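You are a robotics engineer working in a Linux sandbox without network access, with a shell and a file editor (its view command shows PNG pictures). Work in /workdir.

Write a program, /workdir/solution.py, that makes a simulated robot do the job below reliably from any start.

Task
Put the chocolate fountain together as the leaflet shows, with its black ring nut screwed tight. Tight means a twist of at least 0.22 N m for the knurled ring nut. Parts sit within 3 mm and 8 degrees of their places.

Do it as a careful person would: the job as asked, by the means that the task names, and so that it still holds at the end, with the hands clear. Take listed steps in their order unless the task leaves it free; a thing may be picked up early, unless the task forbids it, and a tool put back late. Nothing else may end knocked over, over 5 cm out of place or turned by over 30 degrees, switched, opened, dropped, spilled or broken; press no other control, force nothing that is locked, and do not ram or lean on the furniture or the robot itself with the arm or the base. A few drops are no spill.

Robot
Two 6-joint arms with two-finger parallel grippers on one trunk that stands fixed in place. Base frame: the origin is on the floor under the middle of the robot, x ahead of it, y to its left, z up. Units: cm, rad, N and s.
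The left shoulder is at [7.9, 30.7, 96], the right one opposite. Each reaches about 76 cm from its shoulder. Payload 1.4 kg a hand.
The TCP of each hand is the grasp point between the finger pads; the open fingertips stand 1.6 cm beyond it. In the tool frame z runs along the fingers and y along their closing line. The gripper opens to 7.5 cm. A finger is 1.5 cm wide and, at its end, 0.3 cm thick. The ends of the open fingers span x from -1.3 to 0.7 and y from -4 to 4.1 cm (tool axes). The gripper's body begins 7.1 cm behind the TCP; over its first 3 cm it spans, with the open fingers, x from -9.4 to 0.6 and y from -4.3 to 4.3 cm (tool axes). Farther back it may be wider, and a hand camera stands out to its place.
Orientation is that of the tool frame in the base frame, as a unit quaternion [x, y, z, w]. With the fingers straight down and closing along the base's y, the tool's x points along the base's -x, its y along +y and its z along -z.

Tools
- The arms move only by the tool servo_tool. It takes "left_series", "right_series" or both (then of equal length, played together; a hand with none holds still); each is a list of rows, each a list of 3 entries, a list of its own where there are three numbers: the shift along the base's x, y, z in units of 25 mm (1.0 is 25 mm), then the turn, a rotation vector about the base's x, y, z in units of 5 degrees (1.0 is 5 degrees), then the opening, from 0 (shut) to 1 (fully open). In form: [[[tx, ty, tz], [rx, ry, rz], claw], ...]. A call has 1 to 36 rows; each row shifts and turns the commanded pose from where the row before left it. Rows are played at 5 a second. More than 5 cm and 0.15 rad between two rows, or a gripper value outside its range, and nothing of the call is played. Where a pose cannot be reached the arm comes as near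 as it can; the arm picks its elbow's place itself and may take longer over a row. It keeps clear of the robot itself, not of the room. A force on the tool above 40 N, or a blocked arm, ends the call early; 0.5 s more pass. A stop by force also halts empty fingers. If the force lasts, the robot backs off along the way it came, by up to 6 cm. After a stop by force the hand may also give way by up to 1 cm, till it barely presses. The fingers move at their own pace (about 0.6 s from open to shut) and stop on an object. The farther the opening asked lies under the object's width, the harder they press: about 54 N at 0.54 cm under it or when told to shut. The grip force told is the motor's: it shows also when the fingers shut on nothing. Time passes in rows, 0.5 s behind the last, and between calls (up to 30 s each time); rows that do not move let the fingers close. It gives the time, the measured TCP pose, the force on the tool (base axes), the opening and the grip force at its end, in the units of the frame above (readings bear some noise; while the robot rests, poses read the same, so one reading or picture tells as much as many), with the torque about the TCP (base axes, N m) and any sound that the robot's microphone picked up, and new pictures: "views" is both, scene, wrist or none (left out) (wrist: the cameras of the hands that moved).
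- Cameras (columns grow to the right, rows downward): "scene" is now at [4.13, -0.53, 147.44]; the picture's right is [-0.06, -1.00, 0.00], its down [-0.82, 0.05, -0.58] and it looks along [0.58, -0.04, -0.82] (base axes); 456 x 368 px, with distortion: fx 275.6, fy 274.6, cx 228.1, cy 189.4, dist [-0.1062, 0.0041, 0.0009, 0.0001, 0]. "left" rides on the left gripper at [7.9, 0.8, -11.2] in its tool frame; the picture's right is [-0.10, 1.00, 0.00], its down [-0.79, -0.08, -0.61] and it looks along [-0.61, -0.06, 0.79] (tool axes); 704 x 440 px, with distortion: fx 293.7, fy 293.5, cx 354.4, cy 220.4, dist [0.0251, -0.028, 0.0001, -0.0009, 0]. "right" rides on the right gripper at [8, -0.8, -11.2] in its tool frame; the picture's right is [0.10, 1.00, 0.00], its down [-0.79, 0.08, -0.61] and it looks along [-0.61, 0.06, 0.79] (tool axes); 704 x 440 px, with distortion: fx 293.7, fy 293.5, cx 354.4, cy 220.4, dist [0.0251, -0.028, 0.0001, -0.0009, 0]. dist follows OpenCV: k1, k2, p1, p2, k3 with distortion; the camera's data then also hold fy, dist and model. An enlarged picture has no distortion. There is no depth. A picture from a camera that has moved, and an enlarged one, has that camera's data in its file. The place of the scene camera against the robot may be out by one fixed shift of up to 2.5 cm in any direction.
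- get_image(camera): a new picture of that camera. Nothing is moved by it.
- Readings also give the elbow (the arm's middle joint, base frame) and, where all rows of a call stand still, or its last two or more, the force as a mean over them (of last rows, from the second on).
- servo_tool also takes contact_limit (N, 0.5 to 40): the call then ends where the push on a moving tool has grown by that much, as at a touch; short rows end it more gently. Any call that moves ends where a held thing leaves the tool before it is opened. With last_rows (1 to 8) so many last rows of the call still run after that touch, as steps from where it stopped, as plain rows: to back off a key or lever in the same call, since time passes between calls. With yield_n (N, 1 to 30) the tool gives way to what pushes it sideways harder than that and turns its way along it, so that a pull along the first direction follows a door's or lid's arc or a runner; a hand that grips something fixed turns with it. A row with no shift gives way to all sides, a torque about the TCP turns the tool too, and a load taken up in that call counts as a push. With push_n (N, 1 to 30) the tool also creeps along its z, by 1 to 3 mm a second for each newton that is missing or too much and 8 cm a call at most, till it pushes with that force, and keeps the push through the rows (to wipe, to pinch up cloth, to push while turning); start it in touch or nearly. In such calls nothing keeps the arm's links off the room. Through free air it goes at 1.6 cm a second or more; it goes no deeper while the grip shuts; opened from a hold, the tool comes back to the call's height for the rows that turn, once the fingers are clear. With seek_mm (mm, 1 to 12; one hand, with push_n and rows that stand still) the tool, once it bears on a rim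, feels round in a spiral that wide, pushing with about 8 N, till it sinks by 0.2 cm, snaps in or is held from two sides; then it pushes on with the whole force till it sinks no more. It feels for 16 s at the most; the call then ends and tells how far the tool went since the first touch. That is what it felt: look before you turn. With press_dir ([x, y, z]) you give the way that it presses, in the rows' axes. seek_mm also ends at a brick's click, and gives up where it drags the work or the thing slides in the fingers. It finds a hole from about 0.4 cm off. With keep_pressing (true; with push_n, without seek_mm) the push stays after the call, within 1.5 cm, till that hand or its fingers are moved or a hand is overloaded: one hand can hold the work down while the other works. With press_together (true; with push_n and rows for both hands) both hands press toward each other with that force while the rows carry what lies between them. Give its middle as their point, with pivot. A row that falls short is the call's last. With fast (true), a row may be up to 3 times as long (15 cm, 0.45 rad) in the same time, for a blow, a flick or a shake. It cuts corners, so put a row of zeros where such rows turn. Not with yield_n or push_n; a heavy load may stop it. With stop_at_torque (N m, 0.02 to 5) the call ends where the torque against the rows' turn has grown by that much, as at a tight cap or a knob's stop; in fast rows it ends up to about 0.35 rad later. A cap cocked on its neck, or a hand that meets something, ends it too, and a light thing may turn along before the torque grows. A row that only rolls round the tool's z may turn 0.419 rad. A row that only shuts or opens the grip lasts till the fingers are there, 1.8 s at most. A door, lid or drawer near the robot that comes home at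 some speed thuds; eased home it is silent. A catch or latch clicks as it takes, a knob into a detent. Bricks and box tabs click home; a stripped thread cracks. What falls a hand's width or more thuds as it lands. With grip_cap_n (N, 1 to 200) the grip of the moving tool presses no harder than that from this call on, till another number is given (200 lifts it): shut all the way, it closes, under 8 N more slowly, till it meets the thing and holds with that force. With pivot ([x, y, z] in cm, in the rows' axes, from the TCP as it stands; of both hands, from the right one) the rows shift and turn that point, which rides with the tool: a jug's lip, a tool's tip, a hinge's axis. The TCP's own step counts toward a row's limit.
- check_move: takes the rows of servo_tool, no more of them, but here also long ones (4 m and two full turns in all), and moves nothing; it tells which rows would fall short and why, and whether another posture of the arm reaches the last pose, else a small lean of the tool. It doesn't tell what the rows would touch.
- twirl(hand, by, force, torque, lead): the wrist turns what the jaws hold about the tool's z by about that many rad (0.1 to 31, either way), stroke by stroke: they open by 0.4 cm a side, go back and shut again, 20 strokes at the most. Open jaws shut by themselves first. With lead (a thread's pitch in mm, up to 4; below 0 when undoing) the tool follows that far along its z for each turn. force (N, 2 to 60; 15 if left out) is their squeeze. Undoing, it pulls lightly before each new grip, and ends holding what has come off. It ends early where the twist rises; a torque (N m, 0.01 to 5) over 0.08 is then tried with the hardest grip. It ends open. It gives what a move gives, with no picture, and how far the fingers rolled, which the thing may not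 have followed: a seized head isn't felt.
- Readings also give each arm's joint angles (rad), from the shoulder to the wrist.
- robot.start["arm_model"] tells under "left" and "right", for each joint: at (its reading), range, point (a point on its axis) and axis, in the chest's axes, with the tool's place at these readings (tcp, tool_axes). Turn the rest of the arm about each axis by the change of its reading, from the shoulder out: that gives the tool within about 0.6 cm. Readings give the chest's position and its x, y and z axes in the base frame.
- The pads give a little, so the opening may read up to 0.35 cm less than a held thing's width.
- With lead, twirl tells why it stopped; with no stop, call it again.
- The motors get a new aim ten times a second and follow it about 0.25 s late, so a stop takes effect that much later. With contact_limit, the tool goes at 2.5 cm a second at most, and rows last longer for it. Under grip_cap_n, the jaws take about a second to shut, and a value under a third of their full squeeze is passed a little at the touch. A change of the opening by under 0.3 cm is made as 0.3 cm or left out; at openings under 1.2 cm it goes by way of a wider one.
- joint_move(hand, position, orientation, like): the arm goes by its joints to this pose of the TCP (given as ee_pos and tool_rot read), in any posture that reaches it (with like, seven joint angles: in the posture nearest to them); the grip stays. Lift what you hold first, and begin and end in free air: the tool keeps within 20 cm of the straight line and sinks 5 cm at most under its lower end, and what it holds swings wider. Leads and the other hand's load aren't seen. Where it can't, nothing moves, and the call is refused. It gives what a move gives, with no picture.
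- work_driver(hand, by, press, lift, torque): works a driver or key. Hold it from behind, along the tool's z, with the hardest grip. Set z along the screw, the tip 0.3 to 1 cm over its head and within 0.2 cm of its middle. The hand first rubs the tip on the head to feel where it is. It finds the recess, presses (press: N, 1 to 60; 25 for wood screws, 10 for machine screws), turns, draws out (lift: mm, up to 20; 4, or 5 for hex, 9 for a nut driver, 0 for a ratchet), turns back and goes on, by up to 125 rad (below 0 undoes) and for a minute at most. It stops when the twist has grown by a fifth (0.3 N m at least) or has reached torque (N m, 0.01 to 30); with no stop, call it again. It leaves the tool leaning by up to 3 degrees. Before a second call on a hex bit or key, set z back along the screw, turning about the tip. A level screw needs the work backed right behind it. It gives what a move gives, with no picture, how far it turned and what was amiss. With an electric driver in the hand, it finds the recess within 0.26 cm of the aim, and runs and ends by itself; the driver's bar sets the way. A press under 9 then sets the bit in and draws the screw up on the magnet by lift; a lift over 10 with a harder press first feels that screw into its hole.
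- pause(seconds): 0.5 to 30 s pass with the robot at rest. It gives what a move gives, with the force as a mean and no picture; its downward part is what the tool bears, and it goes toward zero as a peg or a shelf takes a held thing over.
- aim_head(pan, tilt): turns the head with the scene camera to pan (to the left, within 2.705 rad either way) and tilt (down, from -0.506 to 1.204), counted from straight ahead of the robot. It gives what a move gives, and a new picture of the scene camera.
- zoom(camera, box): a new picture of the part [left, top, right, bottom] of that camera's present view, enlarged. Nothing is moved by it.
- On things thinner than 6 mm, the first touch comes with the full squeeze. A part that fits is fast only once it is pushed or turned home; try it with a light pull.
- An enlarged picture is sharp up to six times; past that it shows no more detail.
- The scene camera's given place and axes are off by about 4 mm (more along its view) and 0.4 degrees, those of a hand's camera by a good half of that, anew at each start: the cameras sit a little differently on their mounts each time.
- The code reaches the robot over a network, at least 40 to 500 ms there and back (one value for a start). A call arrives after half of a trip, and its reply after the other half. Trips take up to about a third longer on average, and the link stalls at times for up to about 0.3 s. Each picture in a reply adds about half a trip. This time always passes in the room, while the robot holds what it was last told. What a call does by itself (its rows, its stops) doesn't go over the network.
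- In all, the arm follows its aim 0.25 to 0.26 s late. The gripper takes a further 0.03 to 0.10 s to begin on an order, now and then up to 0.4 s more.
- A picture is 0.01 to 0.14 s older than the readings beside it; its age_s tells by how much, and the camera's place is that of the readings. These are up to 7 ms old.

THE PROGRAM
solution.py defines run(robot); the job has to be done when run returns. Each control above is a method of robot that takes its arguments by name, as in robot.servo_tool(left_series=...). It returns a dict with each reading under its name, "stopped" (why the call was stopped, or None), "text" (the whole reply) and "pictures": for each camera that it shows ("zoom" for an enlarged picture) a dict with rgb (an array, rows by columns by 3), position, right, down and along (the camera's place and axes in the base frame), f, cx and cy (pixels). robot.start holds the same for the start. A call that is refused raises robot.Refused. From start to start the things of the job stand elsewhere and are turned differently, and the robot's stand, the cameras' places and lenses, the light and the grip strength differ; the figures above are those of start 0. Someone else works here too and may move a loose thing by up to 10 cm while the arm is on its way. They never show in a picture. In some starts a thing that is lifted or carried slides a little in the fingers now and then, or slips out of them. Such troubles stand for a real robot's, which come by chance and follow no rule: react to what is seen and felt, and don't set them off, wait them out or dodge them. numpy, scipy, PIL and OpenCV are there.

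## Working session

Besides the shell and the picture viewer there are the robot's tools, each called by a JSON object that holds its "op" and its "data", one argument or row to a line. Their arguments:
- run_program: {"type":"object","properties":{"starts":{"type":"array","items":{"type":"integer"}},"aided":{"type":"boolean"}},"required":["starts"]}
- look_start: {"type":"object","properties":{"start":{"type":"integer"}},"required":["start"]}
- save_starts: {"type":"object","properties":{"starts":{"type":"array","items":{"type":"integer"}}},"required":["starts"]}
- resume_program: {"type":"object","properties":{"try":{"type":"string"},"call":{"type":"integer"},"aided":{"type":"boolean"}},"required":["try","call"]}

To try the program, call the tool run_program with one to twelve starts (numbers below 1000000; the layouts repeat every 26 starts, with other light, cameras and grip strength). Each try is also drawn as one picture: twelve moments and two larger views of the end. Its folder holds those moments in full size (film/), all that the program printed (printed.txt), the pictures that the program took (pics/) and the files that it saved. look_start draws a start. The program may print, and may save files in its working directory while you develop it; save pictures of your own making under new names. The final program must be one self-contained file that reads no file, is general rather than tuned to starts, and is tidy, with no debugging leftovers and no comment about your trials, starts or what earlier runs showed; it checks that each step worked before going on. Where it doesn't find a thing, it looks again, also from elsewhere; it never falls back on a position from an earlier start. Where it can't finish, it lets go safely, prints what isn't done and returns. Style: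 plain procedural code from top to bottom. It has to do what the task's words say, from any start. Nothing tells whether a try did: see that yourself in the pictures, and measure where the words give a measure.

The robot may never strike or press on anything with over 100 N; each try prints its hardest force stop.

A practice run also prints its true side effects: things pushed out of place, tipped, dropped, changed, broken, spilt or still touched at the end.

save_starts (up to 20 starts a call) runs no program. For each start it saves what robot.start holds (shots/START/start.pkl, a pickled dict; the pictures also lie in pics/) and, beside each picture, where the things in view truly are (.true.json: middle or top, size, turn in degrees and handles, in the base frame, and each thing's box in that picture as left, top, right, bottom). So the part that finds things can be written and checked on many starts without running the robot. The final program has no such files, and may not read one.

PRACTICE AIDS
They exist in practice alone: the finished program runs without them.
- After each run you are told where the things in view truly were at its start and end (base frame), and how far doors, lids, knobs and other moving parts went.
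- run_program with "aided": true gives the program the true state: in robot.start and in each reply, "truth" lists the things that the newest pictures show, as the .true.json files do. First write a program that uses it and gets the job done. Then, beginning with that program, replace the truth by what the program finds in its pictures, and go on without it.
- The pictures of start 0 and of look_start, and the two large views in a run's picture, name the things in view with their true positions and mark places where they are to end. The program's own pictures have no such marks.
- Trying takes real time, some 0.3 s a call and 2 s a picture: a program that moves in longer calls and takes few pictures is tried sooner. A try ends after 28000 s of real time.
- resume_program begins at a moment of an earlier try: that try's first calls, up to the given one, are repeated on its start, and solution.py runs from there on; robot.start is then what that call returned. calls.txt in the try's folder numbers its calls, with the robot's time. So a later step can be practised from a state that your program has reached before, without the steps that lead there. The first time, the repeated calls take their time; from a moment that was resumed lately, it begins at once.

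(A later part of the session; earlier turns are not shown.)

```bash
cd /workdir; ls runs/068_start184/ | head -30; grep -n -i "way of" runs/068_start184/*.txt | head; awk '{print}' runs/068_start184/log.txt | wc -l
```

```text
calls.txt
dbg
film
film.png
job_1.pkl
job_10.pkl
job_2.pkl
job_3.pkl
job_4.pkl
job_5.pkl
job_6.pkl
job_7.pkl
job_8.pkl
job_9.pkl
job_t662.pkl
log.txt
pics
printed.txt
solution.py
runs/068_start184/printed.txt:1:large tier: something is in the way of the right hand
736
```

```bash
cd /workdir; cat src/a_head.py src/b_arm.py src/e_motion.py
```

```text
"""Put the chocolate fountain together: basin, ring nut, auger, column, three tiers, crown.

Every part is a solid of revolution whose edges are fitted to the pictures. The frame of the scene
camera serves as the world. What the hand cameras see of known parts tells how far each arm truly
lies from its readings. Lengths are in cm, angles in rad; a pose is a pair (position, rotation matrix).
"""
from itertools import combinations, product
from types import SimpleNamespace

import cv2
import numpy as np
from scipy.spatial.transform import Rotation

UP = np.array([0.0, 0.0, 1.0])
HANDS = ("left", "right")
SIDE = {"left": 1, "right": -1}


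def tier(radius):
    dome = [(radius + (2.15 - radius) * share, 0.59 + 1.89 * share, 0) for share in (1 / 3, 2 / 3)]
    return [(radius - 0.3, 0, 0), (radius, 0, 1), (radius - 0.04, 0.4, 1), *dome, (2.15, 2.29, 1), (2.15, 4.2, 1),
            (1.785, 4.2, 1), (1.785, 1.15, 0), (2.15, 0.9, 0), (2.15, 1.8, 0)]


# Half cross-sections as corners (radius, height, shows as an edge), counter-clockwise.
PROFILE = {name: np.array(corners, float) for name, corners in {
    "base": [(0, 0, 0), (7.4, 0, 0), (7.4, 5, 1), (6, 6, 1), (6, 6.2, 1), (2.24, 6.2, 0), (2.24, 8.25, 0),
             (2.09, 8.6, 1), (1.92, 8.6, 1), (1.78, 8.42, 1), (1.78, 6.2, 0), (0, 6.2, 0)],
    "basin": [(2.29, 0, 0), (4.5, 0, 0), (8.78, 1.87, 1), (8.9, 3.4, 1), (8.58, 3.4, 1), (8.49, 2.1, 1),
              (4.5, 0.39, 0), (2.29, 0.39, 1)],
    "nut": [(2.27, 0.19, 1), (2.48, 0, 0), (2.8, 0, 1), (2.8, 1.6, 1), (2.27, 1.6, 1)],
    "auger": [(0, 0, 0), (0.92, 0, 1), (0.92, 1.94, 1), (0.5, 2.3, 0), (0.5, 15.55, 0), (0.35, 15.7, 1), (0, 15.7, 0)],
    "column": [(1.43, 0, 0), (1.75, 0.35, 0), (1.75, 4.6, 0), (2.15, 4.6, 1), (2.15, 5.02, 1), (1.75, 5.02, 0),
               (1.75, 15.8, 0), (1.44, 16.2, 1)],
    "large tier": tier(6.19),
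    "medium tier": tier(5.0),
    "small tier": tier(3.91),
    "crown": [(1.78, 0.15, 1), (2.15, 0, 1), (2.15, 1.5, 1), (2.65, 2.0, 0), (2.8, 3.2, 1), (2.59, 3.2, 1),
              (1.78, 1.5, 1)],
}.items()}
HEIGHT = {name: corners[:, 1].max() for name, corners in PROFILE.items()}
RADIUS = {name: corners[:, 0].max() for name, corners in PROFILE.items()} | {"auger": 1.3}
PATTERNED = ("auger", "nut")  # the parts whose turn about their own axis shows
LOBES, LOBE_DEPTH = 12, 0.021
FLIGHT = dict(pitch=2.233, start=2.5, taper=11.7, end=14.0, thick=0.215)


class Trouble(Exception):
    """A step cannot be done."""


# ---------------------------------------------------------------- geometry

def unit(v):
    v = np.asarray(v, float)
    return v / (np.linalg.norm(v, axis=-1, keepdims=True) + 1e-12)


def turn(vector):
    return cv2.Rodrigues(np.array(vector, float))[0]


def turn_vector(matrix):
    return Rotation.from_matrix(matrix).as_rotvec()


def swing(a, b):
    """The least rotation that takes the direction a to b."""
    axis = np.cross(a, b)
    return turn(unit(axis) * np.arctan2(np.linalg.norm(axis), np.dot(a, b)))


def angle(a, b):
    return np.arccos(np.clip(np.dot(a, b), -1, 1))


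def compose(a, b):
    return a[0] + a[1] @ b[0], a[1] @ b[1]


def invert(pose):
    return -pose[0] @ pose[1], pose[1].T


def outward(pose, points):
    return points @ pose[1].T + pose[0]


def inward(pose, points):
    return (points - pose[0]) @ pose[1]


def nudge(pose, twist):
    """Shift and turn a pose in its own axes."""
    return compose(pose, (twist[:3], turn(twist[3:])))


def twist_to(a, b):
    """The nudge that takes the pose a to b."""
    return np.r_[inward(a, b[0]), turn_vector(a[1].T @ b[1])]


def shifted(pose, shift):
    return pose[0] + shift, pose[1]


def on_axis(pose, height):
    return pose[0] + height * pose[1][:, 2]


def facing(pose, heading):
    """The pose with the same place and axis whose y points, as nearly as it can, to the left of the heading."""
    z = pose[1][:, 2]
    x = unit(np.cross(ring(heading + np.pi / 2), z))
    return pose[0], np.column_stack([x, np.cross(z, x), z])


def stands(pose):
    return pose[1][2, 2] > 0.85


def way_up(pose):
    """The way in which a part is lifted: along its axis if it stands."""
    return pose[1][:, 2] if stands(pose) else UP


def raised(pose, height):
    return shifted(pose, height * way_up(pose))


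def doubt(across, along, lean, spin, height=0.0):
    """Covariance of a part's nudge, where it leans about a point at that height."""
    lever = np.eye(6)
    lever[0, 4], lever[1, 3] = -height, height
    return lever @ np.diag(np.square([across, across, along, lean, lean, spin])) @ lever.T


def ring(angles):
    return np.stack([np.cos(angles), np.sin(angles), 0 * angles], -1)


# ---------------------------------------------------------------- the arms

UPPER_ARM, FOREARM, WRIST, HAND, TCP_OFFSET = 26.4, 25.22, 7.4, 16.64, 4.39
WRIST_LIMITS = np.array([1.536, 1.536, 2.059])
PAD = np.array([-0.1, 0.0, 0.6])


def shoulder(hand):
    return np.array([6.0, 30.0 * SIDE[hand], 96.0])


def arm_chain(hand, q):
    """The places of the joints and the pose of the tool. q: bearing, shoulder, elbow, wrist pitch, yaw and roll."""
    out, across = ring(q[0]), ring(q[0] + np.pi / 2)
    pitch = q[1] + q[2] + 0.2404 + q[3]
    slopes = np.array([np.pi / 2, q[1], q[1] + q[2], pitch, pitch + np.pi / 2])[:, None]
    ways = np.sin(slopes) * out + np.cos(slopes) * UP
    places = shoulder(hand) + np.cumsum(ways[:4] * [[2], [UPPER_ARM], [FOREARM], [WRIST]], 0)
    z = np.cos(q[4]) * ways[3] + np.sin(q[4]) * across
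    x = turn(q[5] * z) @ ways[4]
    return places, (places[3] + HAND * z + TCP_OFFSET * x, np.column_stack([x, np.cross(z, x), z]))


def arm_joints(hand, tool):
    """Joint angles for a tool pose, and how much farther the arm could stretch."""
    x, z = tool[1][:, 0], tool[1][:, 2]
    wrist = tool[0] - HAND * z - TCP_OFFSET * x - shoulder(hand)
    bearing = np.arctan2(wrist[1], wrist[0])
    out, across = ring(bearing), ring(bearing + np.pi / 2)
    pitch = np.arctan2(z @ out, z[2]) % (2 * np.pi)
    r, h = wrist @ out - 2 - WRIST * np.sin(pitch), wrist[2] - WRIST * np.cos(pitch)
    elbow = np.arccos(np.clip((r * r + h * h - UPPER_ARM ** 2 - FOREARM ** 2) / (2 * UPPER_ARM * FOREARM), -1, 1))
    lift = np.arctan2(r, h) - np.arctan2(FOREARM * np.sin(elbow), UPPER_ARM + FOREARM * np.cos(elbow))
    level = np.cos(pitch) * out - np.sin(pitch) * UP
    q = np.array([bearing, lift, elbow, pitch - lift - elbow - 0.2404, np.arcsin(np.clip(z @ across, -1, 1)),
                  np.arctan2(x @ np.cross(z, level), x @ level)])
    return q, UPPER_ARM + FOREARM - np.hypot(r, h)


def tool_axes(heading, tilt):
    """Fingers that lean from straight down toward the heading, closing on a level line."""
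    return turn(heading * UP) @ turn([0, -tilt, 0]) @ np.diag([-1.0, 1, -1])


def heading_of(axes):
    return np.arctan2(-axes[0, 1], axes[1, 1])


def box(xs, ys, zs):
    return np.array([[[(x, y, z) for x in xs] for y in ys] for z in zs], float)


def hand_blocks(width):
    """The hand as eight-cornered blocks in the tool's frame: fingers, their rack, palm, wrist, motor and camera."""
    y = width / 2
    finger = np.array([[[(0, y, 1.6), (0.7, y, 1.6)], [(0, y + 0.3, 1.6), (0.7, y + 0.3, 1.6)]],
                       [[(-5.2, y, -6), (0.6, y, -7)], [(-2.5, y + 2.5, -7), (0.6, y + 2.5, -7)]]])
    return np.array([finger, finger * (1, -1, 1), box((-5.2, 0.6), (-4.6, 4.6), (-7.5, -6.3)),
                     box((-9.4, 0.6), (-4.6, 4.6), (-11, -7.1)), box((-7.6, -1.2), (-3.2, 3.2), (-20, -11)),
                     box((-15, -4.4), (-3.2, 3.2), (-20, -13.3)), box((0.6, 6.5), (-1.5, 1.5), (-13.2, -10.5)),
                     box((6.4, 9.6), (-2.4, 2.4), (-13.6, -10.2))])


def hand_points(width):
    share = np.linspace([1, 0], [0, 1], 5)
    return np.einsum("ai,bj,ck,nijkd->nabcd", share, share[::2], share, hand_blocks(width)).reshape(-1, 3)


# ---------------------------------------------------------------- moving

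def distance_map(name):
    """Distance to a part's surface over its half cross-section, in cells of 1 mm from 6 cm under it."""
    free = np.ones((290, 160), np.uint8)
    cv2.fillPoly(free, [np.int32(np.round(10 * (PROFILE[name][:, :2] + (0, 6))))], 0)
    if name == "auger":
        free[80:190, :14] = 0
    if name == "base":
        free[70:100, :84] = 0
    return cv2.distanceTransform(free, cv2.DIST_L2, 5) / 10


DISTANCE = {name: distance_map(name) for name in PROFILE}


def surroundings(job, *left_out):
    return {name: pose_of(job, name) for name in job.anchor if name not in left_out and job.parent[name] not in HANDS}


def clearance(points, obstacles):
    """The least distance of the points from the parts, counted up to 6 cm."""
    least = 6.0
    for name, pose in obstacles.items():
        local = inward(pose, points)
        rows = np.clip(10 * local[:, 2] + 60.5, 0, 289).astype(int)
        columns = np.minimum(10 * np.hypot(local[:, 0], local[:, 1]) + 0.5, 159).astype(int)
        least = min(least, DISTANCE[name][rows, columns].min())
    return least


def body_clearance(job, points):
    """The least distance of the points from the platform that the arms stand on."""
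    return np.maximum(points[:, 0] - 17, points[:, 2] - job.table - 18).min()


def play(job, hand, aims, still=2, start=None, **options):
    """Run the tool through these poses, given as they are read, and let it rest. Tells whether nothing stopped it."""
    rows, last = [], start or job.read[hand]
    for aim in aims:
        shift, rotation = aim[0] - last[0], turn_vector(aim[1] @ last[1].T)
        rows.append([list(shift / 2.5), list(np.degrees(rotation) / 5), job.claw[hand]])
        last = aim
    rows += [[[0, 0, 0], [0, 0, 0], job.claw[hand]]] * still
    for first in range(0, len(rows), 36):
        take_readings(job, job.robot.servo_tool(**{hand + "_series": rows[first:first + 36]}, views="none", **options))
        note_move(job, hand, last, len(rows))  #dbg
        if job.reply["stopped"] and not options:
            raise Trouble(f"the {hand} arm was stopped: {job.reply['stopped']}")
        if "out of reach" in job.reply["text"]:
            raise Trouble(f"the {hand} arm fell short")
        if job.reply["stopped"]:
            return False
    return True


def between(hand, a, b, pace=1.0):
    """Joint angles from a to b in steps that one row can take."""
    tools = [arm_chain(hand, a + share * (b - a))[1] for share in np.linspace(0, 1, 7)]
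    steps = np.array([twist_to(*pair) for pair in zip(tools, tools[1:])])
    rows = 6 * max(np.linalg.norm(steps[:, :3], axis=1).max() / 3.2, np.linalg.norm(steps[:, 3:], axis=1).max() / 0.11)
    return list(np.linspace(a, b, int(np.ceil(rows / pace + 1e-6)) + 1)[1:])


def glide(job, hand, tool, start=None, pace=0.4, **options):
    """Move the tool straight to a true pose; with a start, by the step from there, wherever the tool stands."""
    start = start or pose_of(job, hand)
    twist = twist_to(start, tool)
    count = int(np.ceil(max(np.linalg.norm(twist[:3]) / 3.2, np.linalg.norm(twist[3:]) / 0.11) / pace + 1e-6))
    path = [read_joints(job, hand, nudge(start, twist * i / count)) for i in range(count + 1)]
    if min(slack for _, slack in path[1:]) < 0.01:
        raise Trouble(f"the {hand} arm cannot reach there")
    aims = [arm_chain(hand, q)[1] for q, _ in path]
    return play(job, hand, aims[1:], start=aims[0], **options)


def settle(job, hand, tool, within=0.12):
    """Move to a true pose and take out what the soft joints leave over."""
    for again in range(3):
        error = twist_to(pose_of(job, hand), tool)
        if again and np.linalg.norm(error[:3]) > 1.6:
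            raise Trouble(f"something is in the way of the {hand} hand")
        if np.linalg.norm(error[:3]) < within and np.linalg.norm(error[3:]) < within / 8:
            return
        glide(job, hand, tool)


def within_reach(job, hand, tools):
    """The first of these poses that the tool can take."""
    for tool in tools:
        if read_joints(job, hand, tool)[1] > 0.04:
            return tool
    raise Trouble(f"the {hand} arm cannot reach there")


def set_claw(job, hand, width):
    job.claw[hand] = float(np.clip(width / 7.5, 0, 1))
    play(job, hand, [], 4)


def way_out(job, hand, tool, height):
    """Joint angles that lift the tool to a height and draw it back from the leaflet behind the base."""
    inwards = unit((shoulder(hand) - tool[0]) * (1, 1, 0))
    rise = max(height - tool[0][2], 0)
    while rise > 0 and read_joints(job, hand, shifted(tool, rise * UP))[1] < 0.05:
        rise -= 1
    path = [shifted(tool, max(rise, 0) * share * UP) for share in (0.5, 1)]
    limit = pose_of(job, "base")[0][0] + 12
    for back in range(0, 30):
        via = shifted(tool, max(height - tool[0][2], 0) * UP + back * inwards)
        if via[0][0] < limit and read_joints(job, hand, via)[1] > 0.05:
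            path.append(via)
            break
    return [read_joints(job, hand, pose)[0] for pose in path]


def travel(job, hand, tool):
    """Take the tool to a true pose on the lowest way that keeps it and its load clear of everything.

    If the way straight up passes too close to the fountain, it begins with a step aside.
    """
    goal, slack = read_joints(job, hand, tool)
    if slack < 0.01:
        raise Trouble(f"the {hand} arm cannot reach there")
    load, error, obstacles = held_by(job, hand), job.x[SLOT[hand]], surroundings(job)
    points = np.concatenate([hand_points(job.width[hand])] + ([outline(load, local_pose(job, load))] if load else []))

    def room(q):
        world = outward(shifted(arm_chain(hand, q + error[:6])[1], error[6:]), points)
        return min(clearance(world, obstacles), world[:, 2].min() - job.table - 2, body_clearance(job, world))

    start = pose_of(job, hand)
    ends, routes = (room(job.joints[hand]), room(goal)), []
    aside = shifted(start, 4 * unit((start[0] - pose_of(job, "base")[0]) * (1, 1, 0)))
    firsts = [start] + [aside] * int(read_joints(job, hand, aside)[1] > 0.05)
    for first, height in product(firsts, min(start[0][2], tool[0][2]) + np.arange(0, 40, 4)):
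        stops = [job.joints[hand], read_joints(job, hand, first)[0], *way_out(job, hand, first, height),
                 *way_out(job, hand, tool, height)[::-1], goal]
        legs = [(a, b) for a, b in zip(stops, stops[1:]) if np.abs(a - b).max() > 1e-4]
        path = [q for a, b in legs for q in between(hand, a, b, 0.8 if load else 1)]
        tools = [arm_chain(hand, q)[1] for q in path or [goal]]
        wanted = [min(4, *(have + 0.4 * np.linalg.norm(aim[0] - end[0]) for have, end in
                           zip(ends, (job.read[hand], tools[-1])))) for aim in tools]
        short = max(want - room(q) for want, q in zip(wanted, path or [goal]))
        routes.append((short + (first is aside), short, tools))
        if short < 0.5:
            break
    _, short, tools = min(routes, key=lambda route: route[0])
    note(job, "travel", hand, "height %.0f short %.1f ends %.1f %.1f" % (height, short, *ends), "SIDESTEP" * int(_ > short))  #dbg
    if short > 2.5:
        raise Trouble(f"no free way for the {hand} arm")
    play(job, hand, tools)


def park_pose(hand):
    return np.array([16.0, 58.0 * SIDE[hand], 105.0]), tool_axes(1.2 * SIDE[hand], 0.35)


def park(job, hand):
    """Take a hand out of the scene camera's view, but keep a load over the table, where it came from."""
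    if held_by(job, hand):
        travel(job, hand, within_reach(job, hand, [shifted(job.taken, rise * UP) for rise in (8, 5, 3)]))
    elif np.linalg.norm(pose_of(job, hand)[0] - park_pose(hand)[0]) > 8:
        travel(job, hand, park_pose(hand))


def unfold(job):
    """From the start, swing both arms out of the scene camera's view."""
    for hand in HANDS:
        path = between(hand, job.joints[hand], arm_joints(hand, park_pose(hand))[0])
        play(job, hand, [arm_chain(hand, q)[1] for q in path])
```

```bash
cd /workdir; grep -n "^ *6[2-9][0-9]\b\|^ *70[0-9]\b\|^6[2-9][0-9]\|^70[0-9]" runs/068_start184/log.txt | cut -c1-260 | head -80
```

```text
377:  620    step [0.0, 0.01, 0.16] 0.3deg [-0.02, 0.64, 0.06]
378:  621    step [0.12, 0.09, 0.15] 0.7deg [-0.81, -0.22, 1.59]
379:  622    step [0.19, 0.18, 0.15] 1.2deg [-1.29, -0.7, 2.3]
380:  623 pressed 0.78 at 0.15  [-1.0, -0.6, -1.43]
381:  626 look 117 r: colum s0.46 n220 odd0.5 d0.12 0.4deg 
383:  626 travel right height 95 short -0.8 ends 2.6 6.0 SIDESTEP
384:  635 look 118 s: base s0.53 n99 odd0.3 d0.03 0.1deg 
389:  635 SEATED column [0.02 0.   0.16] 0.4 deg
390:  635 SAVED 5
391:  635 look 119 s: basin s0.87 n409 odd0.3 d0.01 0.1deg 
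396:  635 look 120 s: large s0.67 n267 odd0.0 d0.00 0.0deg 
397:  635 look 121 s: mediu s0.64 n267 odd0.0 d0.00 0.0deg 
398:  635 look 122 s: small s0.60 n201 odd0.0 d0.00 0.0deg 
399:  635 look 123 s: crown s0.81 n152 odd0.0 d0.03 0.0deg 
400:  635 loose large tier [ 17.48 -22.7   -9.32] 1.0 deg
401:  635 TAKE large tier right tilt 0.95 heading 0.50 [ 66.8 -11.5  76.3]
402:  635 travel right height 86 short -2.0 ends 6.0 6.0 
403:  644 look 124 r: large s0.61 n382 odd1.2 d0.47 0.4deg 
404:  646 look 125 r: large s0.41 n401 odd0.5 d0.01 0.2deg 
405:  651 grip 4.16 54.9
406:  653 look 126 r: large s0.42 n279 odd0.0 d0.11 0.2deg REJECTED
407:  653 look 127 r: large s0.43 n253 odd0.3 d0.11 0.2deg 
408:  653 in hand [ 0.04 -0.    0.03] [-0.1 -0.   0. ]
409:  653 carry merit 1.33 heading 0.76
410:  653 travel right height 109 short -0.1 ends -0.4 4.1 
411:  660 look 128 r: large s0.51 n285 odd0.2 d0.00 0.0deg 
412:  660 in hand [-0. -0. -0.] [-0. -0.  0.]
413:  660 look 129 s: colum s0.62 n71 odd0.7 d0.04 0.1deg 
418:  660 look 130 r: large s0.52 n268 odd0.2 d0.00 0.1deg 
420:  660 off [ 0.22 -0.06 14.04]
421:  662 TROUBLE 
422:  662 SAVED t662
423:  662 travel right height 108 short -1.8 ends 4.1 6.0 
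424:  668 look 131 s: basin s0.88 n411 odd0.3 d0.03 0.0deg 
429:  668 loose large tier [ 17.45 -22.64  -0.68] 0.2 deg
430:  668 carry merit 1.35 heading 0.76
431:  668 travel right height 109 short -0.1 ends 6.0 4.1 
432:  674 look 132 r: large s0.51 n326 odd4.5 d0.36 0.3deg 
433:  674 in hand [0.   0.01 0.34] [ 0.   0.1 -0. ]
434:  674 look 133 s: colum s0.57 n73 odd0.6 d0.03 0.0deg 
439:  674 look 134 r: large s0.53 n310 odd1.1 d0.02 0.2deg 
441:  674 off [-1.000e-02 -3.300e-01  1.332e+01]
442:  676    step [0.16, -0.22, 13.13] 0.6deg [3.81, 3.35, 0.63]
443:  678    step [0.06, -0.13, 12.63] 0.3deg [1.42, 1.27, -0.46]
444:  679    step [0.08, -0.01, 12.37] 0.1deg [3.06, 2.4, 0.55]
445:  680    step [0.05, -0.05, 11.98] 0.1deg [3.41, 3.21, 0.47]
446:  680 look 135 s: colum s0.56 n66 odd0.5 d0.01 0.1deg 
451:  680 look 136 r: large s0.49 n311 odd0.7 d0.01 0.1deg 
453:  680 off [ 0.02 -0.14 11.95]
454:  682    step [-0.02, -0.05, 11.49] 0.1deg [2.29, 1.9, 0.11]
455:  683    step [0.04, -0.03, 11.21] 0.1deg [1.3, 1.19, -0.15]
456:  685    step [-0.07, 0.02, 10.75] 0.0deg [2.25, 1.47, 0.48]
457:  686    step [-0.06, -0.03, 10.36] 0.0deg [1.41, 1.68, 0.29]
458:  687    step [-0.1, 0.04, 9.94] 0.0deg [2.34, 2.06, 0.37]
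459:  688    step [-0.12, -0.01, 9.59] 0.0deg [0.58, 0.57, -0.59]
460:  689    step [-0.09, 0.05, 8.94] 0.3deg [2.17, 2.13, 0.24]
461:  690    step [-0.1, 0.01, 8.32] 0.3deg [0.89, 0.76, 0.17]
462:  692    step [-0.1, 0.04, 7.77] 0.6deg [1.58, 0.76, 0.01]
463:  693    step [-0.11, 0.08, 7.1] 0.7deg [0.74, 0.19, -0.29]
464:  694    step [-0.12, 0.06, 6.33] 0.7deg [1.18, 0.82, 0.29]
465:  695    step [-0.12, 0.07, 5.48] 0.7deg [0.11, -0.19, 0.25]
466:  696    step [-0.11, 0.05, 4.67] 0.7deg [0.97, 0.67, 0.45]
467:  697    step [-0.15, 0.03, 3.88] 0.7deg [-0.49, -0.76, -0.01]
468:  699    step [-0.14, 0.03, 3.19] 0.7deg [0.54, 0.49, -0.03]
469:  700    step [-0.12, 0.08, 2.76] 0.7deg [-0.28, -0.79, -0.33]
470:  701    step [-0.1, 0.06, 2.37] 0.8deg [0.56, 0.45, 0.61]
471:  702    step [-0.1, 0.09, 1.95] 0.8deg [0.61, 0.45, 0.14]
472:  703    step [-0.11, 0.07, 1.55] 0.7deg [0.34, 0.14, 0.45]
473:  704    step [-0.1, 0.06, 1.17] 0.8deg [0.25, 0.04, 0.51]
474:  706    step [-0.14, 0.07, 0.79] 0.7deg [0.31, -0.11, -0.17]
475:  707    step [-0.12, 0.09, 0.39] 0.7deg [0.3, 0.26, 0.48]
476:  708    step [-0.08, 0.06, -0.01] 0.8deg [0.69, 0.66, 0.11]
477:  709    step [-0.08, 0.08, -0.18] 0.8deg [-0.83, -0.99, 2.3]
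```

```bash
cd /workdir; cat src/h_steps.py
```

```text
# ---------------------------------------------------------------- taking a part

MARKS = ("base", "basin", "large tier", "medium tier", "small tier", "column")


def calibrate(job, hand):
    """Look at the base and the parts round it, to learn the errors of the arm."""
    job.cov[SLOT[hand], SLOT[hand]] += np.diag(ARM_ERROR ** 2)
    base = pose_of(job, "base")[0]
    away = unit((base - shoulder(hand)) * (1, 1, 0))
    marks = [name for name in MARKS if name in job.anchor]
    if "basin" in assembly(job):
        marks.remove("base")
    heading = np.arctan2(away[1], away[0])
    tools = [(base - short * away + 24 * UP, tool_axes(heading, 0.1 + short / 60)) for short in range(14, 44, 4)]
    for tool in [tool for tool in tools if read_joints(job, hand, tool)[1] > 0.25][:3:2]:
        travel(job, hand, tool)
        if look(job, hand, marks, least=0.4) or look(job, hand, marks[:1]):
            job.calibrated.add(hand)
            break
    park(job, hand)
    find_base(job)
    if np.linalg.norm(pose_of(job, "base")[0] - base) > 1 or hand not in job.calibrated:
        job.calibrated.discard(hand)
        raise Trouble(f"the {hand} camera did not find the base where it was")


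def review(job, wanted):
    """With the arms out of the way, see where everything is, and make sure that the arms' errors are known."""
    for hand in HANDS:
        park(job, hand)
    find_base(job)
    if not any(held_by(job, hand) for hand in HANDS):
        find_parts(job, wanted)
        for hand in HANDS:
            if hand not in job.calibrated:
                calibrate(job, hand)


def holds(job, hand, name):
    return job.claw[hand] == 0 and job.width[hand] > max(0.4 * GRIP[name][1], GRIP[name][1] - 1.6)


def grip_doubt(name, pose, slide, sideways, pitch):
    """Covariance of a held part's nudge, where it slides on the pads and pitches about the line between them."""
    back, roll = pose[1].T, 0.045 if name in ROCKS else 0.008
    lever = np.block([[back, back @ np.cross(np.eye(3), pose[0] - PAD).T], [0 * back, back]])
    return lever @ np.diag(np.square([slide, sideways, slide, roll, pitch, roll])) @ lever.T + doubt(0, 0, 0, 0.04)


def loosen_grip(job, name, slid):
    job.cov[SLOT[name], SLOT[name]] += slid ** 2 * grip_doubt(name, local_pose(job, name), 0.8, 0.15, 0.22)


def see_load(job, hand, name):
    """See how the held part lies in the fingers, in which it may have slid. Faint matches are tried last."""
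    known = job.cov[SLOT[name], SLOT[name]].copy()
    for camera, slid, least in ((hand, 0.1, 0.42), (hand, 0.5, 0.42), (hand, 0.1, 0.3), (hand, 0.5, 0.26),
                                ("scene", 0.4, 0.45), (hand, 1.3, 0.28)):
        job.cov[SLOT[name], SLOT[name]] = known
        loosen_grip(job, name, slid)
        if holds(job, hand, name) and look(job, camera, [name], least=least):
            return
    raise Trouble(f"the {name} is not in the fingers as it should be")


def see_part(job, hand, name):
    """See a part that is to be taken, which may have been pushed a little."""
    for moved, least in ((0.3, 0.37), (0.9, 0.28)):
        loosen(job, job.parent[name] or name, moved, moved ** 2 / 2, moved ** 2 / 40)
        if look(job, hand, [name], least=least):
            return
        if name == "nut" and job.parent[name] is None:
            loosen(job, name, 0, 0, 0.15, 0.3, HEIGHT[name] / 2)  # from afar its lean and turn are easily misjudged
    raise Trouble(f"the {hand} camera does not find the {name}")


def reach_for(job, hand, name, grip, heading):
    """Bring the open fingers round a part, looking at it on the way."""
    job.claw[hand] = opening(name) / 7.5
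    if HEIGHT[name] > 10 and stands(pose_of(job, name)):
        top = on_axis(pose_of(job, name), HEIGHT[name] + 3)
        travel(job, hand, within_reach(job, hand, [(top - back * ring(heading), tool_axes(heading, 0.3 + back / 40))
                                                   for back in (12, 15, 18, 21, 24)]))
        see_part(job, hand, name)
    tool = tool_for(pose_of(job, name), grip, heading)
    travel(job, hand, within_reach(job, hand, [backed(tool, distance) for distance in (10, 7, 4)]))
    for distance, within in ((3, 0.25), (0, 0.12)):
        see_part(job, hand, name)
        settle(job, hand, backed(tool_for(pose_of(job, name), grip, heading), distance), within)


def lift_clear(job, hand, name):
    """Draw the held part up off the fountain, if it is on it."""
    seat = seat_pose(job, name)
    place = inward(seat, pose_of(job, name)[0])
    if np.hypot(*place[:2]) < 3 and place[2] < entry(name) + 1:
        tools = [shifted(pose_of(job, hand), (entry(name) + gap - place[2]) * seat[1][:, 2]) for gap in (1.8, 1.2, 0.6)]
        glide(job, hand, within_reach(job, hand, tools), pace=0.25)


def take(job, hand, name, grip, heading):
    """Grip a part and lift it."""
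    note(job, "TAKE", name, hand, "tilt %.2f heading %.2f" % (angle(grip[1][:, 2], -UP), heading), np.round(pose_of(job, name)[0], 1))  #dbg
    job.tried.append(tool_for(pose_of(job, name), grip, heading))
    reach_for(job, hand, name, grip, heading)
    pose = pose_of(job, name)
    set_claw(job, hand, 0)
    note(job, "grip", job.width[hand], job.reply[hand + "_gripper_force"])  #dbg
    if not holds(job, hand, name):
        raise Trouble(f"the fingers missed the {name}")
    if job.parent[name] is None and name != "auger" and angle(pose[1][:, 2], UP) < 0.05:
        job.spots.append(pose[0])
    job.taken = pose_of(job, hand)
    held = compose(invert(job.taken), pose)
    if name not in ROCKS:
        square = swing(held[1][:, 2], held[1][:, 2] * (1, 0, 1))
        held = PAD + square @ (held[0] - PAD), square @ held[1]
    put(job, name, hand, held, grip_doubt(name, held, 0.18, 0.2, 0.04))
    glide(job, hand, shifted(job.taken, 3 * way_up(pose)))
    lift_clear(job, hand, name)
    see_load(job, hand, name)
    note_grip(job, name, grip)  #dbg


# ---------------------------------------------------------------- setting it down

def carry(job, hand, name, goal, rise):
    """Bring the held part upright over a goal, some way more than rise above it."""
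    grip = invert(local_pose(job, name))
    worth, heading = best_heading(job, hand, name, grip, goal, rise + 2, surroundings(job))
    note(job, "carry merit %.2f heading %.2f" % (worth, heading))  #dbg
    if worth < -0.07:
        raise Trouble(f"the {name} cannot be set down as it is held")
    travel(job, hand, within_reach(job, hand, [tool_for(raised(goal, rise + gap), grip, heading) for gap in (4, 3, 2)]))


def see_seat(job, hand, name):
    """See how the held part stands to the fountain."""
    stack = assembly(job)
    for moved in (0.05, 0.7):
        loosen(job, "base", moved, moved / 5, 0.001)
        found = look(job, "scene", stack + [name]) + look(job, hand, [name] + stack, [name, stack[0]])
        if set(found) & set(stack):
            note(job, "off", np.round(inward(seat_pose(job, name), pose_of(job, name)[0]), 2))  #dbg
            return
    raise Trouble("the fountain is not where it was")


def height_over(job, name, goal):
    return (pose_of(job, name)[0] - goal[0]) @ way_up(goal)


def descend(job, hand, name, goal, floor, free):
    """Lower the held part, or the hand itself, toward a goal, steering it while it is higher than free.

    It stops at the height floor, or where it stays behind the command. Gives by how much it does.
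    """
    lags = []
    while (height := height_over(job, name, goal)) > floor:
        tool = pose_of(job, hand)
        if height > free:
            centred = tool_for(raised(goal, height), invert(local_pose(job, name)), heading_of(tool[1]))
            tool = nudge(tool, 0.6 * twist_to(tool, centred))
        step = 0.8 if 3.6 < height < entry(name) - 1.5 else 0.4
        glide(job, hand, shifted(tool, -step * way_up(goal)))
        lags.append(step - height + height_over(job, name, goal))
        note_step(job, hand, name, goal)  #dbg
        pressed = np.cumsum(lags[:-4:-1]).max()
        if pressed > (0.6 if len(lags) > 3 else 1.0) or sum(lags) > 3:
            return pressed
    return 0.0


def swivel(job, hand, pose, grip, first, last, step=0.135, shift=0.0, **options):
    """Swing the hand round a part's axis from one heading to another, while that axis moves by the shift."""
    shares = np.linspace(0, 1, int(np.ceil(abs(last - first) / step + 1e-6)) + 1)
    tools = [tool_for(shifted(pose, share * shift), grip, first + share * (last - first)) for share in shares]
    aims = [reading(job, hand, tool) for tool in tools]
    return play(job, hand, aims[1:], start=aims[0], **options)


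def swing_range(job, hand, name, grip, pose, heading, span):
    """The headings, counter-clockwise end first, between which the hand can swing round a part."""
    obstacles, ends = surroundings(job, name), []
    for way in (0.1, -0.1):
        end = heading
        while abs(end - heading) < span - 0.05 and merit(job, hand, name, grip, pose, end + way, 1, obstacles) > 0.5:
            end += way
        ends.append(end)
    return ends


def meet_pin(job, hand, goal):
    """Turn the pressing auger to and fro till it sinks onto its six-sided pin."""
    height, heading = height_over(job, "auger", goal), heading_of(pose_of(job, hand)[1])
    pose, grip, now = raised(goal, height), invert(local_pose(job, "auger")), heading
    for end in swing_range(job, hand, "auger", grip, pose, heading, 0.7):
        while abs(end - now) > 0.05 and height_over(job, "auger", goal) > height - 0.3:
            swivel(job, hand, pose, grip, now, now := now + 0.1 * np.sign(end - now), 0.06)
            note_step(job, hand, "auger", goal, "w")  #dbg


def wiggle(job, hand):
    """Circle the pressing hand ever wider, so that a caught edge slips free."""
    spiral = np.linspace(0.15, 0.5, 18)[:, None] * ring(np.arange(18) * np.pi / 4)
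    play(job, hand, [shifted(job.read[hand], shift) for shift in spiral] + [job.read[hand]])


def press_home(job, hand, name, goal, free, enough):
    """Lower the held part till it bears, and work it down while it is higher than enough. Tells whether it is down."""
    for _ in range(12):
        pressed = descend(job, hand, name, goal, -1.5, free)
        height = height_over(job, name, goal)
        if name == "auger" and enough < height < 1.75:
            meet_pin(job, hand, goal)
        elif name != "nut" and height > enough:
            wiggle(job, hand)
            note_step(job, hand, name, goal, "wiggle")  #dbg
        # Take the push off, but leave what the joints' friction needs if the part is on its way again.
        sunk = height - height_over(job, name, goal)
        glide(job, hand, shifted(pose_of(job, hand), max(pressed - sunk - 0.5 * (sunk > 0.25), 0) * way_up(goal)))
        if name == "nut" and height > enough:
            still_pushing = play(job, hand, [], 3, push_n=7, seek_mm=4, press_dir=list(-goal[1][:, 2]))
            note_step(job, hand, name, goal, "seek")  #dbg
            level = pose_of(job, name)[0] + 1.5 * still_pushing * UP, goal[1]
            glide(job, hand, tool_for(level, invert(local_pose(job, name)), heading_of(pose_of(job, hand)[1])))
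        sank = height_over(job, name, goal) < height - 0.25
        note(job, "pressed %.2f at %.2f" % (pressed, height), "sank" if sank else "", job.reply.get(hand + "_mean force"))  #dbg
        if not sank:
            break
    return height_over(job, name, goal) < enough


def insert(job, hand, name):
    """Put the held part onto the fountain; the nut as far as its thread."""
    carry(job, hand, name, seat_pose(job, name), entry(name))
    grip = invert(local_pose(job, name))  #dbg
    see_load(job, hand, name)
    note_grip(job, name, grip)  #dbg
    for part in {"auger", "column"} & set(assembly(job)):
        loosen(job, part, 0.01, 0.01, 0.008)
    free = {"auger": 2.1, "column": 2.6}.get(name, entry(name) + 0.1)
    enough = {"nut": 1.35, "column": 2.7}.get(name, 0.7)  # the column slides into the neck by itself
    # The arm gives way outward as it presses, so the close-fitting nut is aimed a little short.
    short = 0.2 * (name == "nut") * unit((shoulder(hand) - pose_of(job, "base")[0]) * (1, 1, 0))
    for _ in range(4):
        see_seat(job, hand, name)
        seat = seat_pose(job, name)
        hover = raised(seat, min(height_over(job, name, seat), entry(name) + 2.5))
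        settle(job, hand, tool_for(hover, invert(local_pose(job, name)), heading_of(pose_of(job, hand)[1])), 0.3)
        descend(job, hand, name, seat, entry(name) + 1.2, free)
        see_seat(job, hand, name)
        if press_home(job, hand, name, shifted(seat_pose(job, name), short), free, enough):
            return
        lift_clear(job, hand, name)
        jostle(job)
        loosen_grip(job, name, 0.4)
        see_load(job, hand, name)
    raise Trouble(f"the {name} does not go down to its seat")


def back_off(job, hand):
    tool = pose_of(job, hand)
    tools = [backed(tool, distance) for distance in (5, 4, 3)] + [shifted(tool, 3 * UP)]
    glide(job, hand, within_reach(job, hand, tools))


def release(job, hand, name):
    """Leave the held part on the fountain."""
    pose = compose(invert(pose_of(job, "base")), pose_of(job, name))
    fall = max(pose[0][2] - SEAT[name][0], 0) * (name == "column")
    set_claw(job, hand, opening(name))
    settled = (pose[0][2] - 0.8 * fall) * UP, swing(pose[1][:, 2], UP) @ pose[1]
    put(job, name, "base", settled, doubt(0.04, 0.3 + 0.3 * fall, 0.015, 0.05))
    back_off(job, hand)


def in_seat(job, name):
    """Whether a part sits upright in its seat; the nut, on its thread."""
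    off = twist_to(facing(seat_pose(job, name), 0), facing(pose_of(job, name), 0))
    note(job, "SEATED" if job.parent[name] == "base" else "loose", name, np.round(off[:3], 2), "%.1f deg" % np.degrees(np.hypot(*off[3:5])))  #dbg
    return (job.parent[name] == "base" and off[2] < {"nut": 1.3, "column": 0.5}.get(name, 0.3)
            and np.hypot(*off[:2]) < 0.3 and np.hypot(*off[3:5]) < 0.12)


def set_aside(job, hand, name, poses):
    """Set the held part down in the first of these poses that the hand can serve."""
    grip, obstacles = invert(local_pose(job, name)), surroundings(job)
    goal = next((pose for pose in poses if best_heading(job, hand, name, grip, pose, 2, obstacles)[0] > -0.07), None)
    if goal is None:
        raise Trouble(f"no room to set the {name} down")
    note(job, "ASIDE", np.round(goal[0], 1), np.round(goal[1][:, 2], 2))  #dbg
    carry(job, hand, name, goal, 0)
    press_home(job, hand, name, goal, 1.0, np.inf)
    pose = pose_of(job, name)
    set_claw(job, hand, opening(name))
    leave_loose(job, name, pose)
    job.fumbled = None if stands(goal) else name
    back_off(job, hand)


def fetch(job, name):
    """Take a part with a grip that can seat it, by way of the table if need be. Gives the hand."""
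    for _ in range(4):
        if job.parent[name] in HANDS:
            return job.parent[name]
        plan = plan_way(job, name, job.spots) or plan_way(job, name, spots_between(job))
        if not plan:
            raise Trouble(f"no hand can bring the {name} to its seat")
        hand, grip, heading, stop = plan
        take(job, hand, name, grip, heading)
        if stop:
            set_aside(job, hand, name, [stop])
            review(job, name)
    raise Trouble(f"the {name} does not stay as it is set down")


def mount(job, name):
    """Put a part on the fountain, and see from near and from afar that it sits in its seat."""
    found = []
    if not in_seat(job, name):
        hand = fetch(job, name)
        insert(job, hand, name)
        release(job, hand, name)
        jostle(job)
        found = look(job, hand, assembly(job), [name])
        park(job, hand)
    loosen(job, name, 0.01, 0.1, 0.005)
    if name not in found + look(job, "scene", assembly(job)[::-1], [name, "basin"]):
        leave_loose(job, name, pose_of(job, name))
        raise Trouble(f"the {name} is not to be seen in its seat")
    if not in_seat(job, name):
        raise Trouble(f"the {name} is not in its seat")
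    if name != "nut":
        pose = local_pose(job, name)
        put(job, name, "base", (np.r_[pose[0][:2], SEAT[name][0]], pose[1]), doubt(0.04, 0.04, 0.008, 0.05))


# ---------------------------------------------------------------- the ring nut

STIFF = 0.18  # N m beyond the joints' friction, at which a stroke stops
TIGHT = 0.40  # N m as read: the 0.22 that is asked, the joints' friction and a margin


def see_nut(job, hand):
    """See the nut on its thread between the open fingers. Gives its pose."""
    put(job, "nut", "base", (local_pose(job, "nut")[0][2] * UP, np.eye(3)), doubt(0.03, 0.1, 0.015, 0.5))
    for moved in (0.1, 0.5):
        loosen(job, "base", moved, 0.02, 0.001)
        if "nut" in look(job, hand, ["nut", "base"], ["nut"]):
            return raised(pose_of(job, "base"), local_pose(job, "nut")[0][2])
    raise Trouble("the nut is not to be seen on its thread")


def feel_floor(job, hand, grip, heading):
    """Touch the basin's floor with the open fingers, as the camera may misjudge their height.

    Gives the grip mended so that they cannot rub there, which would drag the base and pass for a tight nut.
    """
    def touching():
        return tool_for(raised(seat_pose(job, "nut"), -GRIP["nut"][0]), grip, heading)

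    pressed = descend(job, hand, hand, touching(), -0.9, np.inf)
    see_nut(job, hand)
    error = height_over(job, hand, touching())
    note(job, "FLOOR %.2f pressed %.2f" % (error, pressed))  #dbg
    glide(job, hand, shifted(pose_of(job, hand), (pressed + 1) * UP))
    return shifted(grip, (np.clip(error, -0.7, 0.8) + 0.1) * UP)


def grip_nut(job, hand, grip, heading, wander=0.0):
    """Let the nut go, swing the hand to the heading and grip again.

    The arm's errors make its circle wander, which would drag the base. Gives the shift that mends the stroke back.
    """
    set_claw(job, hand, opening("nut"))
    pose, start = see_nut(job, hand), heading_of(pose_of(job, hand)[1])
    centred = reading(job, hand, tool_for(pose, grip, start))[0]
    swivel(job, hand, pose, grip, start, heading, shift=-wander)
    pose = see_nut(job, hand)
    settle(job, hand, tool_for(pose, grip, heading), 0.15)
    set_claw(job, hand, 0)
    return (centred - reading(job, hand, tool_for(pose, grip, start))[0]) * (1, 1, 0)


def turn_nut(job, hand, grip, first, last, push, step, shift):
    """Turn the gripped nut under a light push. Tells whether the whole stroke was made."""
    pose = raised(pose_of(job, "base"), local_pose(job, "nut")[0][2])
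    glide(job, hand, shifted(pose_of(job, hand), -push * UP), still=0)
    whole = swivel(job, hand, pose, grip, first, last, step, shift, stop_at_torque=STIFF if last < first else 1.0)
    rep(job, hand, "turn z %.2f lean %.1f" % (local_pose(job, "nut")[0][2] - SEAT["nut"][0], np.degrees(angle(local_pose(job, "nut")[1][:, 2], UP))))  #dbg
    if whole:
        glide(job, hand, shifted(pose_of(job, hand), push * UP), still=0)
    return whole


def tighten(job, hand, grip, heading):
    """Turn the gripped nut on in small steps till the twist reads tight, pushing ever harder so that the base stays."""
    pose, push, twists = raised(pose_of(job, "base"), SEAT["nut"][0]), 0.0, [0.0]
    while len(twists) < 16 and sum(twist > TIGHT for twist in twists) < 2:
        more = 0.7 if not push else 0.12 * (0.2 < twists[-1] < TIGHT)
        glide(job, hand, shifted(pose_of(job, hand), -more * UP), still=0)
        swivel(job, hand, pose, grip, heading, heading := heading - (0.005 if twists[-1] > TIGHT else 0.02))
        twists.append(job.reply[hand + "_torque"][2])
        push += more
    note(job, "TWISTS", twists, "push %.1f" % push, job.reply[hand + "_mean force"])  #dbg
    glide(job, hand, shifted(pose_of(job, hand), push * UP))
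    return sum(twist > TIGHT for twist in twists) > 1


def screw_nut(job, name):
    """Turn the nut down its thread, stroke by stroke, till it bears the full twist in its seat."""
    grips = grips_at(job, name, pose_of(job, name), 3)
    if not grips:
        raise Trouble("no hand can turn the nut")
    hand, tilt, side = max(shared_grips(name, grips, grips))[1]
    grip, heading = grip_pose(name, tilt, side), grips[hand, tilt, side][1]
    reach_for(job, hand, name, grip, heading)
    grip = feel_floor(job, hand, grip, heading)
    first, last = swing_range(job, hand, name, grip, pose_of(job, name), heading, 1.4)
    note(job, "SCREW", hand, "tilt %.2f range %.2f %.2f" % (angle(grip[1][:, 2], -UP), first, last))  #dbg
    swivel(job, hand, pose_of(job, name), grip, heading, last)
    middle, stops, wander = (first + last) / 2 + 0.15, 0, 0.0
    for _ in range(int(120 / max(first - last, 1))):
        wander = grip_nut(job, hand, grip, first, wander)
        height = height_over(job, name, seat_pose(job, name))
        note(job, "shift", np.round(wander[:2], 2))  #dbg
        if turn_nut(job, hand, grip, first, last, 0.3, 0.135 if height > 0.12 else 0.05, wander):
            continue
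        stops, wander = stops + 1, 0.0
        if height > 0.25 and stops % 2 == 0:
            # Stiff while it is still high: it is cocked, so undo it and begin anew.
            for _ in range(int(42 * max(1 - height, 0) / (first - last)) + 1):
                turn_nut(job, hand, grip, last, first, 0.0, 0.135, grip_nut(job, hand, grip, last))
        elif height <= 0.25:
            grip_nut(job, hand, grip, middle)
            if height_over(job, name, seat_pose(job, name)) < 0.15 and tighten(job, hand, grip, middle):
                set_claw(job, hand, opening(name))
                return back_off(job, hand)
        if stops > 5:
            break
    raise Trouble("the nut does not come tight")


# ---------------------------------------------------------------- the whole job

def free_hand(job, hand, name, keep):
    """After trouble, get a hand clear. A part that it still holds stays in it, or with keep false is set down."""
    if held_by(job, hand) and holds(job, hand, name):
        try:
            lift_clear(job, hand, name)
        except Trouble:
            return release(job, hand, name)
        if not keep:
            set_aside(job, hand, name, [pose for _, pose in rests(job, name, job.spots, name in LYING)])
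    elif np.linalg.norm(pose_of(job, hand)[0] - park_pose(hand)[0]) > 8:
        if held_by(job, hand):
            leave_loose(job, name, (np.r_[pose_of(job, name)[0][:2], job.table], np.eye(3)))
        job.calibrated.discard(hand)
        set_claw(job, hand, opening(name))
        if clearance(outward(pose_of(job, hand), hand_points(job.width[hand])), surroundings(job)) < 2.5:
            back_off(job, hand)


def recover(job, name, keep):
    """Get the hands clear, and trust no longer where a loose part was thought to be."""
    if name in job.anchor and job.parent[name] is None:
        job.failed_at.append(pose_of(job, name)[0])
    for hand in HANDS:
        free_hand(job, hand, name, keep)
    if job.parent.get(name) is None:
        job.fumbled = name
    elif job.parent[name] == "base":
        loosen(job, name, 0.02, 0.2, 0.01, 1.2 * (name in PATTERNED))


def persist(job, step, name):
    """Do a step; where it goes wrong, look round and try again."""
    job.tried = []
    for attempt in range(8):
        try:
            if attempt:
                recover(job, name, attempt % 2)
            review(job, name)
            return step(job, name)
        except (Trouble, job.robot.Refused) as trouble:
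            print(f"{name}: {trouble}")
            note(job, "TROUBLE", traceback.format_exc()[-600:] if not isinstance(trouble, Trouble) else "")  #dbg
    raise Trouble(f"giving up on the {name}")


def inspect(job, name):
    """With the hands away, see that the finished fountain stands whole."""
    for part in assembly(job)[:-2]:
        loosen(job, part, 0.02, 0.2, 0.01)
    found = look(job, "scene", assembly(job), [name])
    note(job, "FINAL", *["%s %.2f" % (n[:5], height_over(job, n, seat_pose(job, n))) for n in SEAT])  #dbg
    for part in SEAT:
        if not in_seat(job, part) or part == name and name not in found:
            raise Trouble(f"the {part} is not to be seen in its seat")


def run(robot):
    job = new_job(robot)
    steps = [(f"put the {name} on", mount, name) for name in SEAT]
    steps.insert(2, ("screw the nut tight", screw_nut, "nut"))
    steps.append(("check the finished fountain", inspect, "crown"))
    try:
        unfold(job)
        while steps:
            save(job, "%d" % len(steps))  #dbg
            persist(job, *steps[0][1:])
            steps.pop(0)
        print("The fountain is together and its nut is tight.")
    except (Trouble, robot.Refused) as trouble:
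        print(f"Stopped, {trouble}. Not done: " + ", ".join(words for words, _, _ in steps))
        for hand in HANDS if job.table else ():
            try:
                free_hand(job, hand, steps[0][2], False)
                park(job, hand)
            except (Trouble, robot.Refused) as trouble:
                print(f"The {hand} hand is not clear: {trouble}")
    summary(job)  #dbg
```

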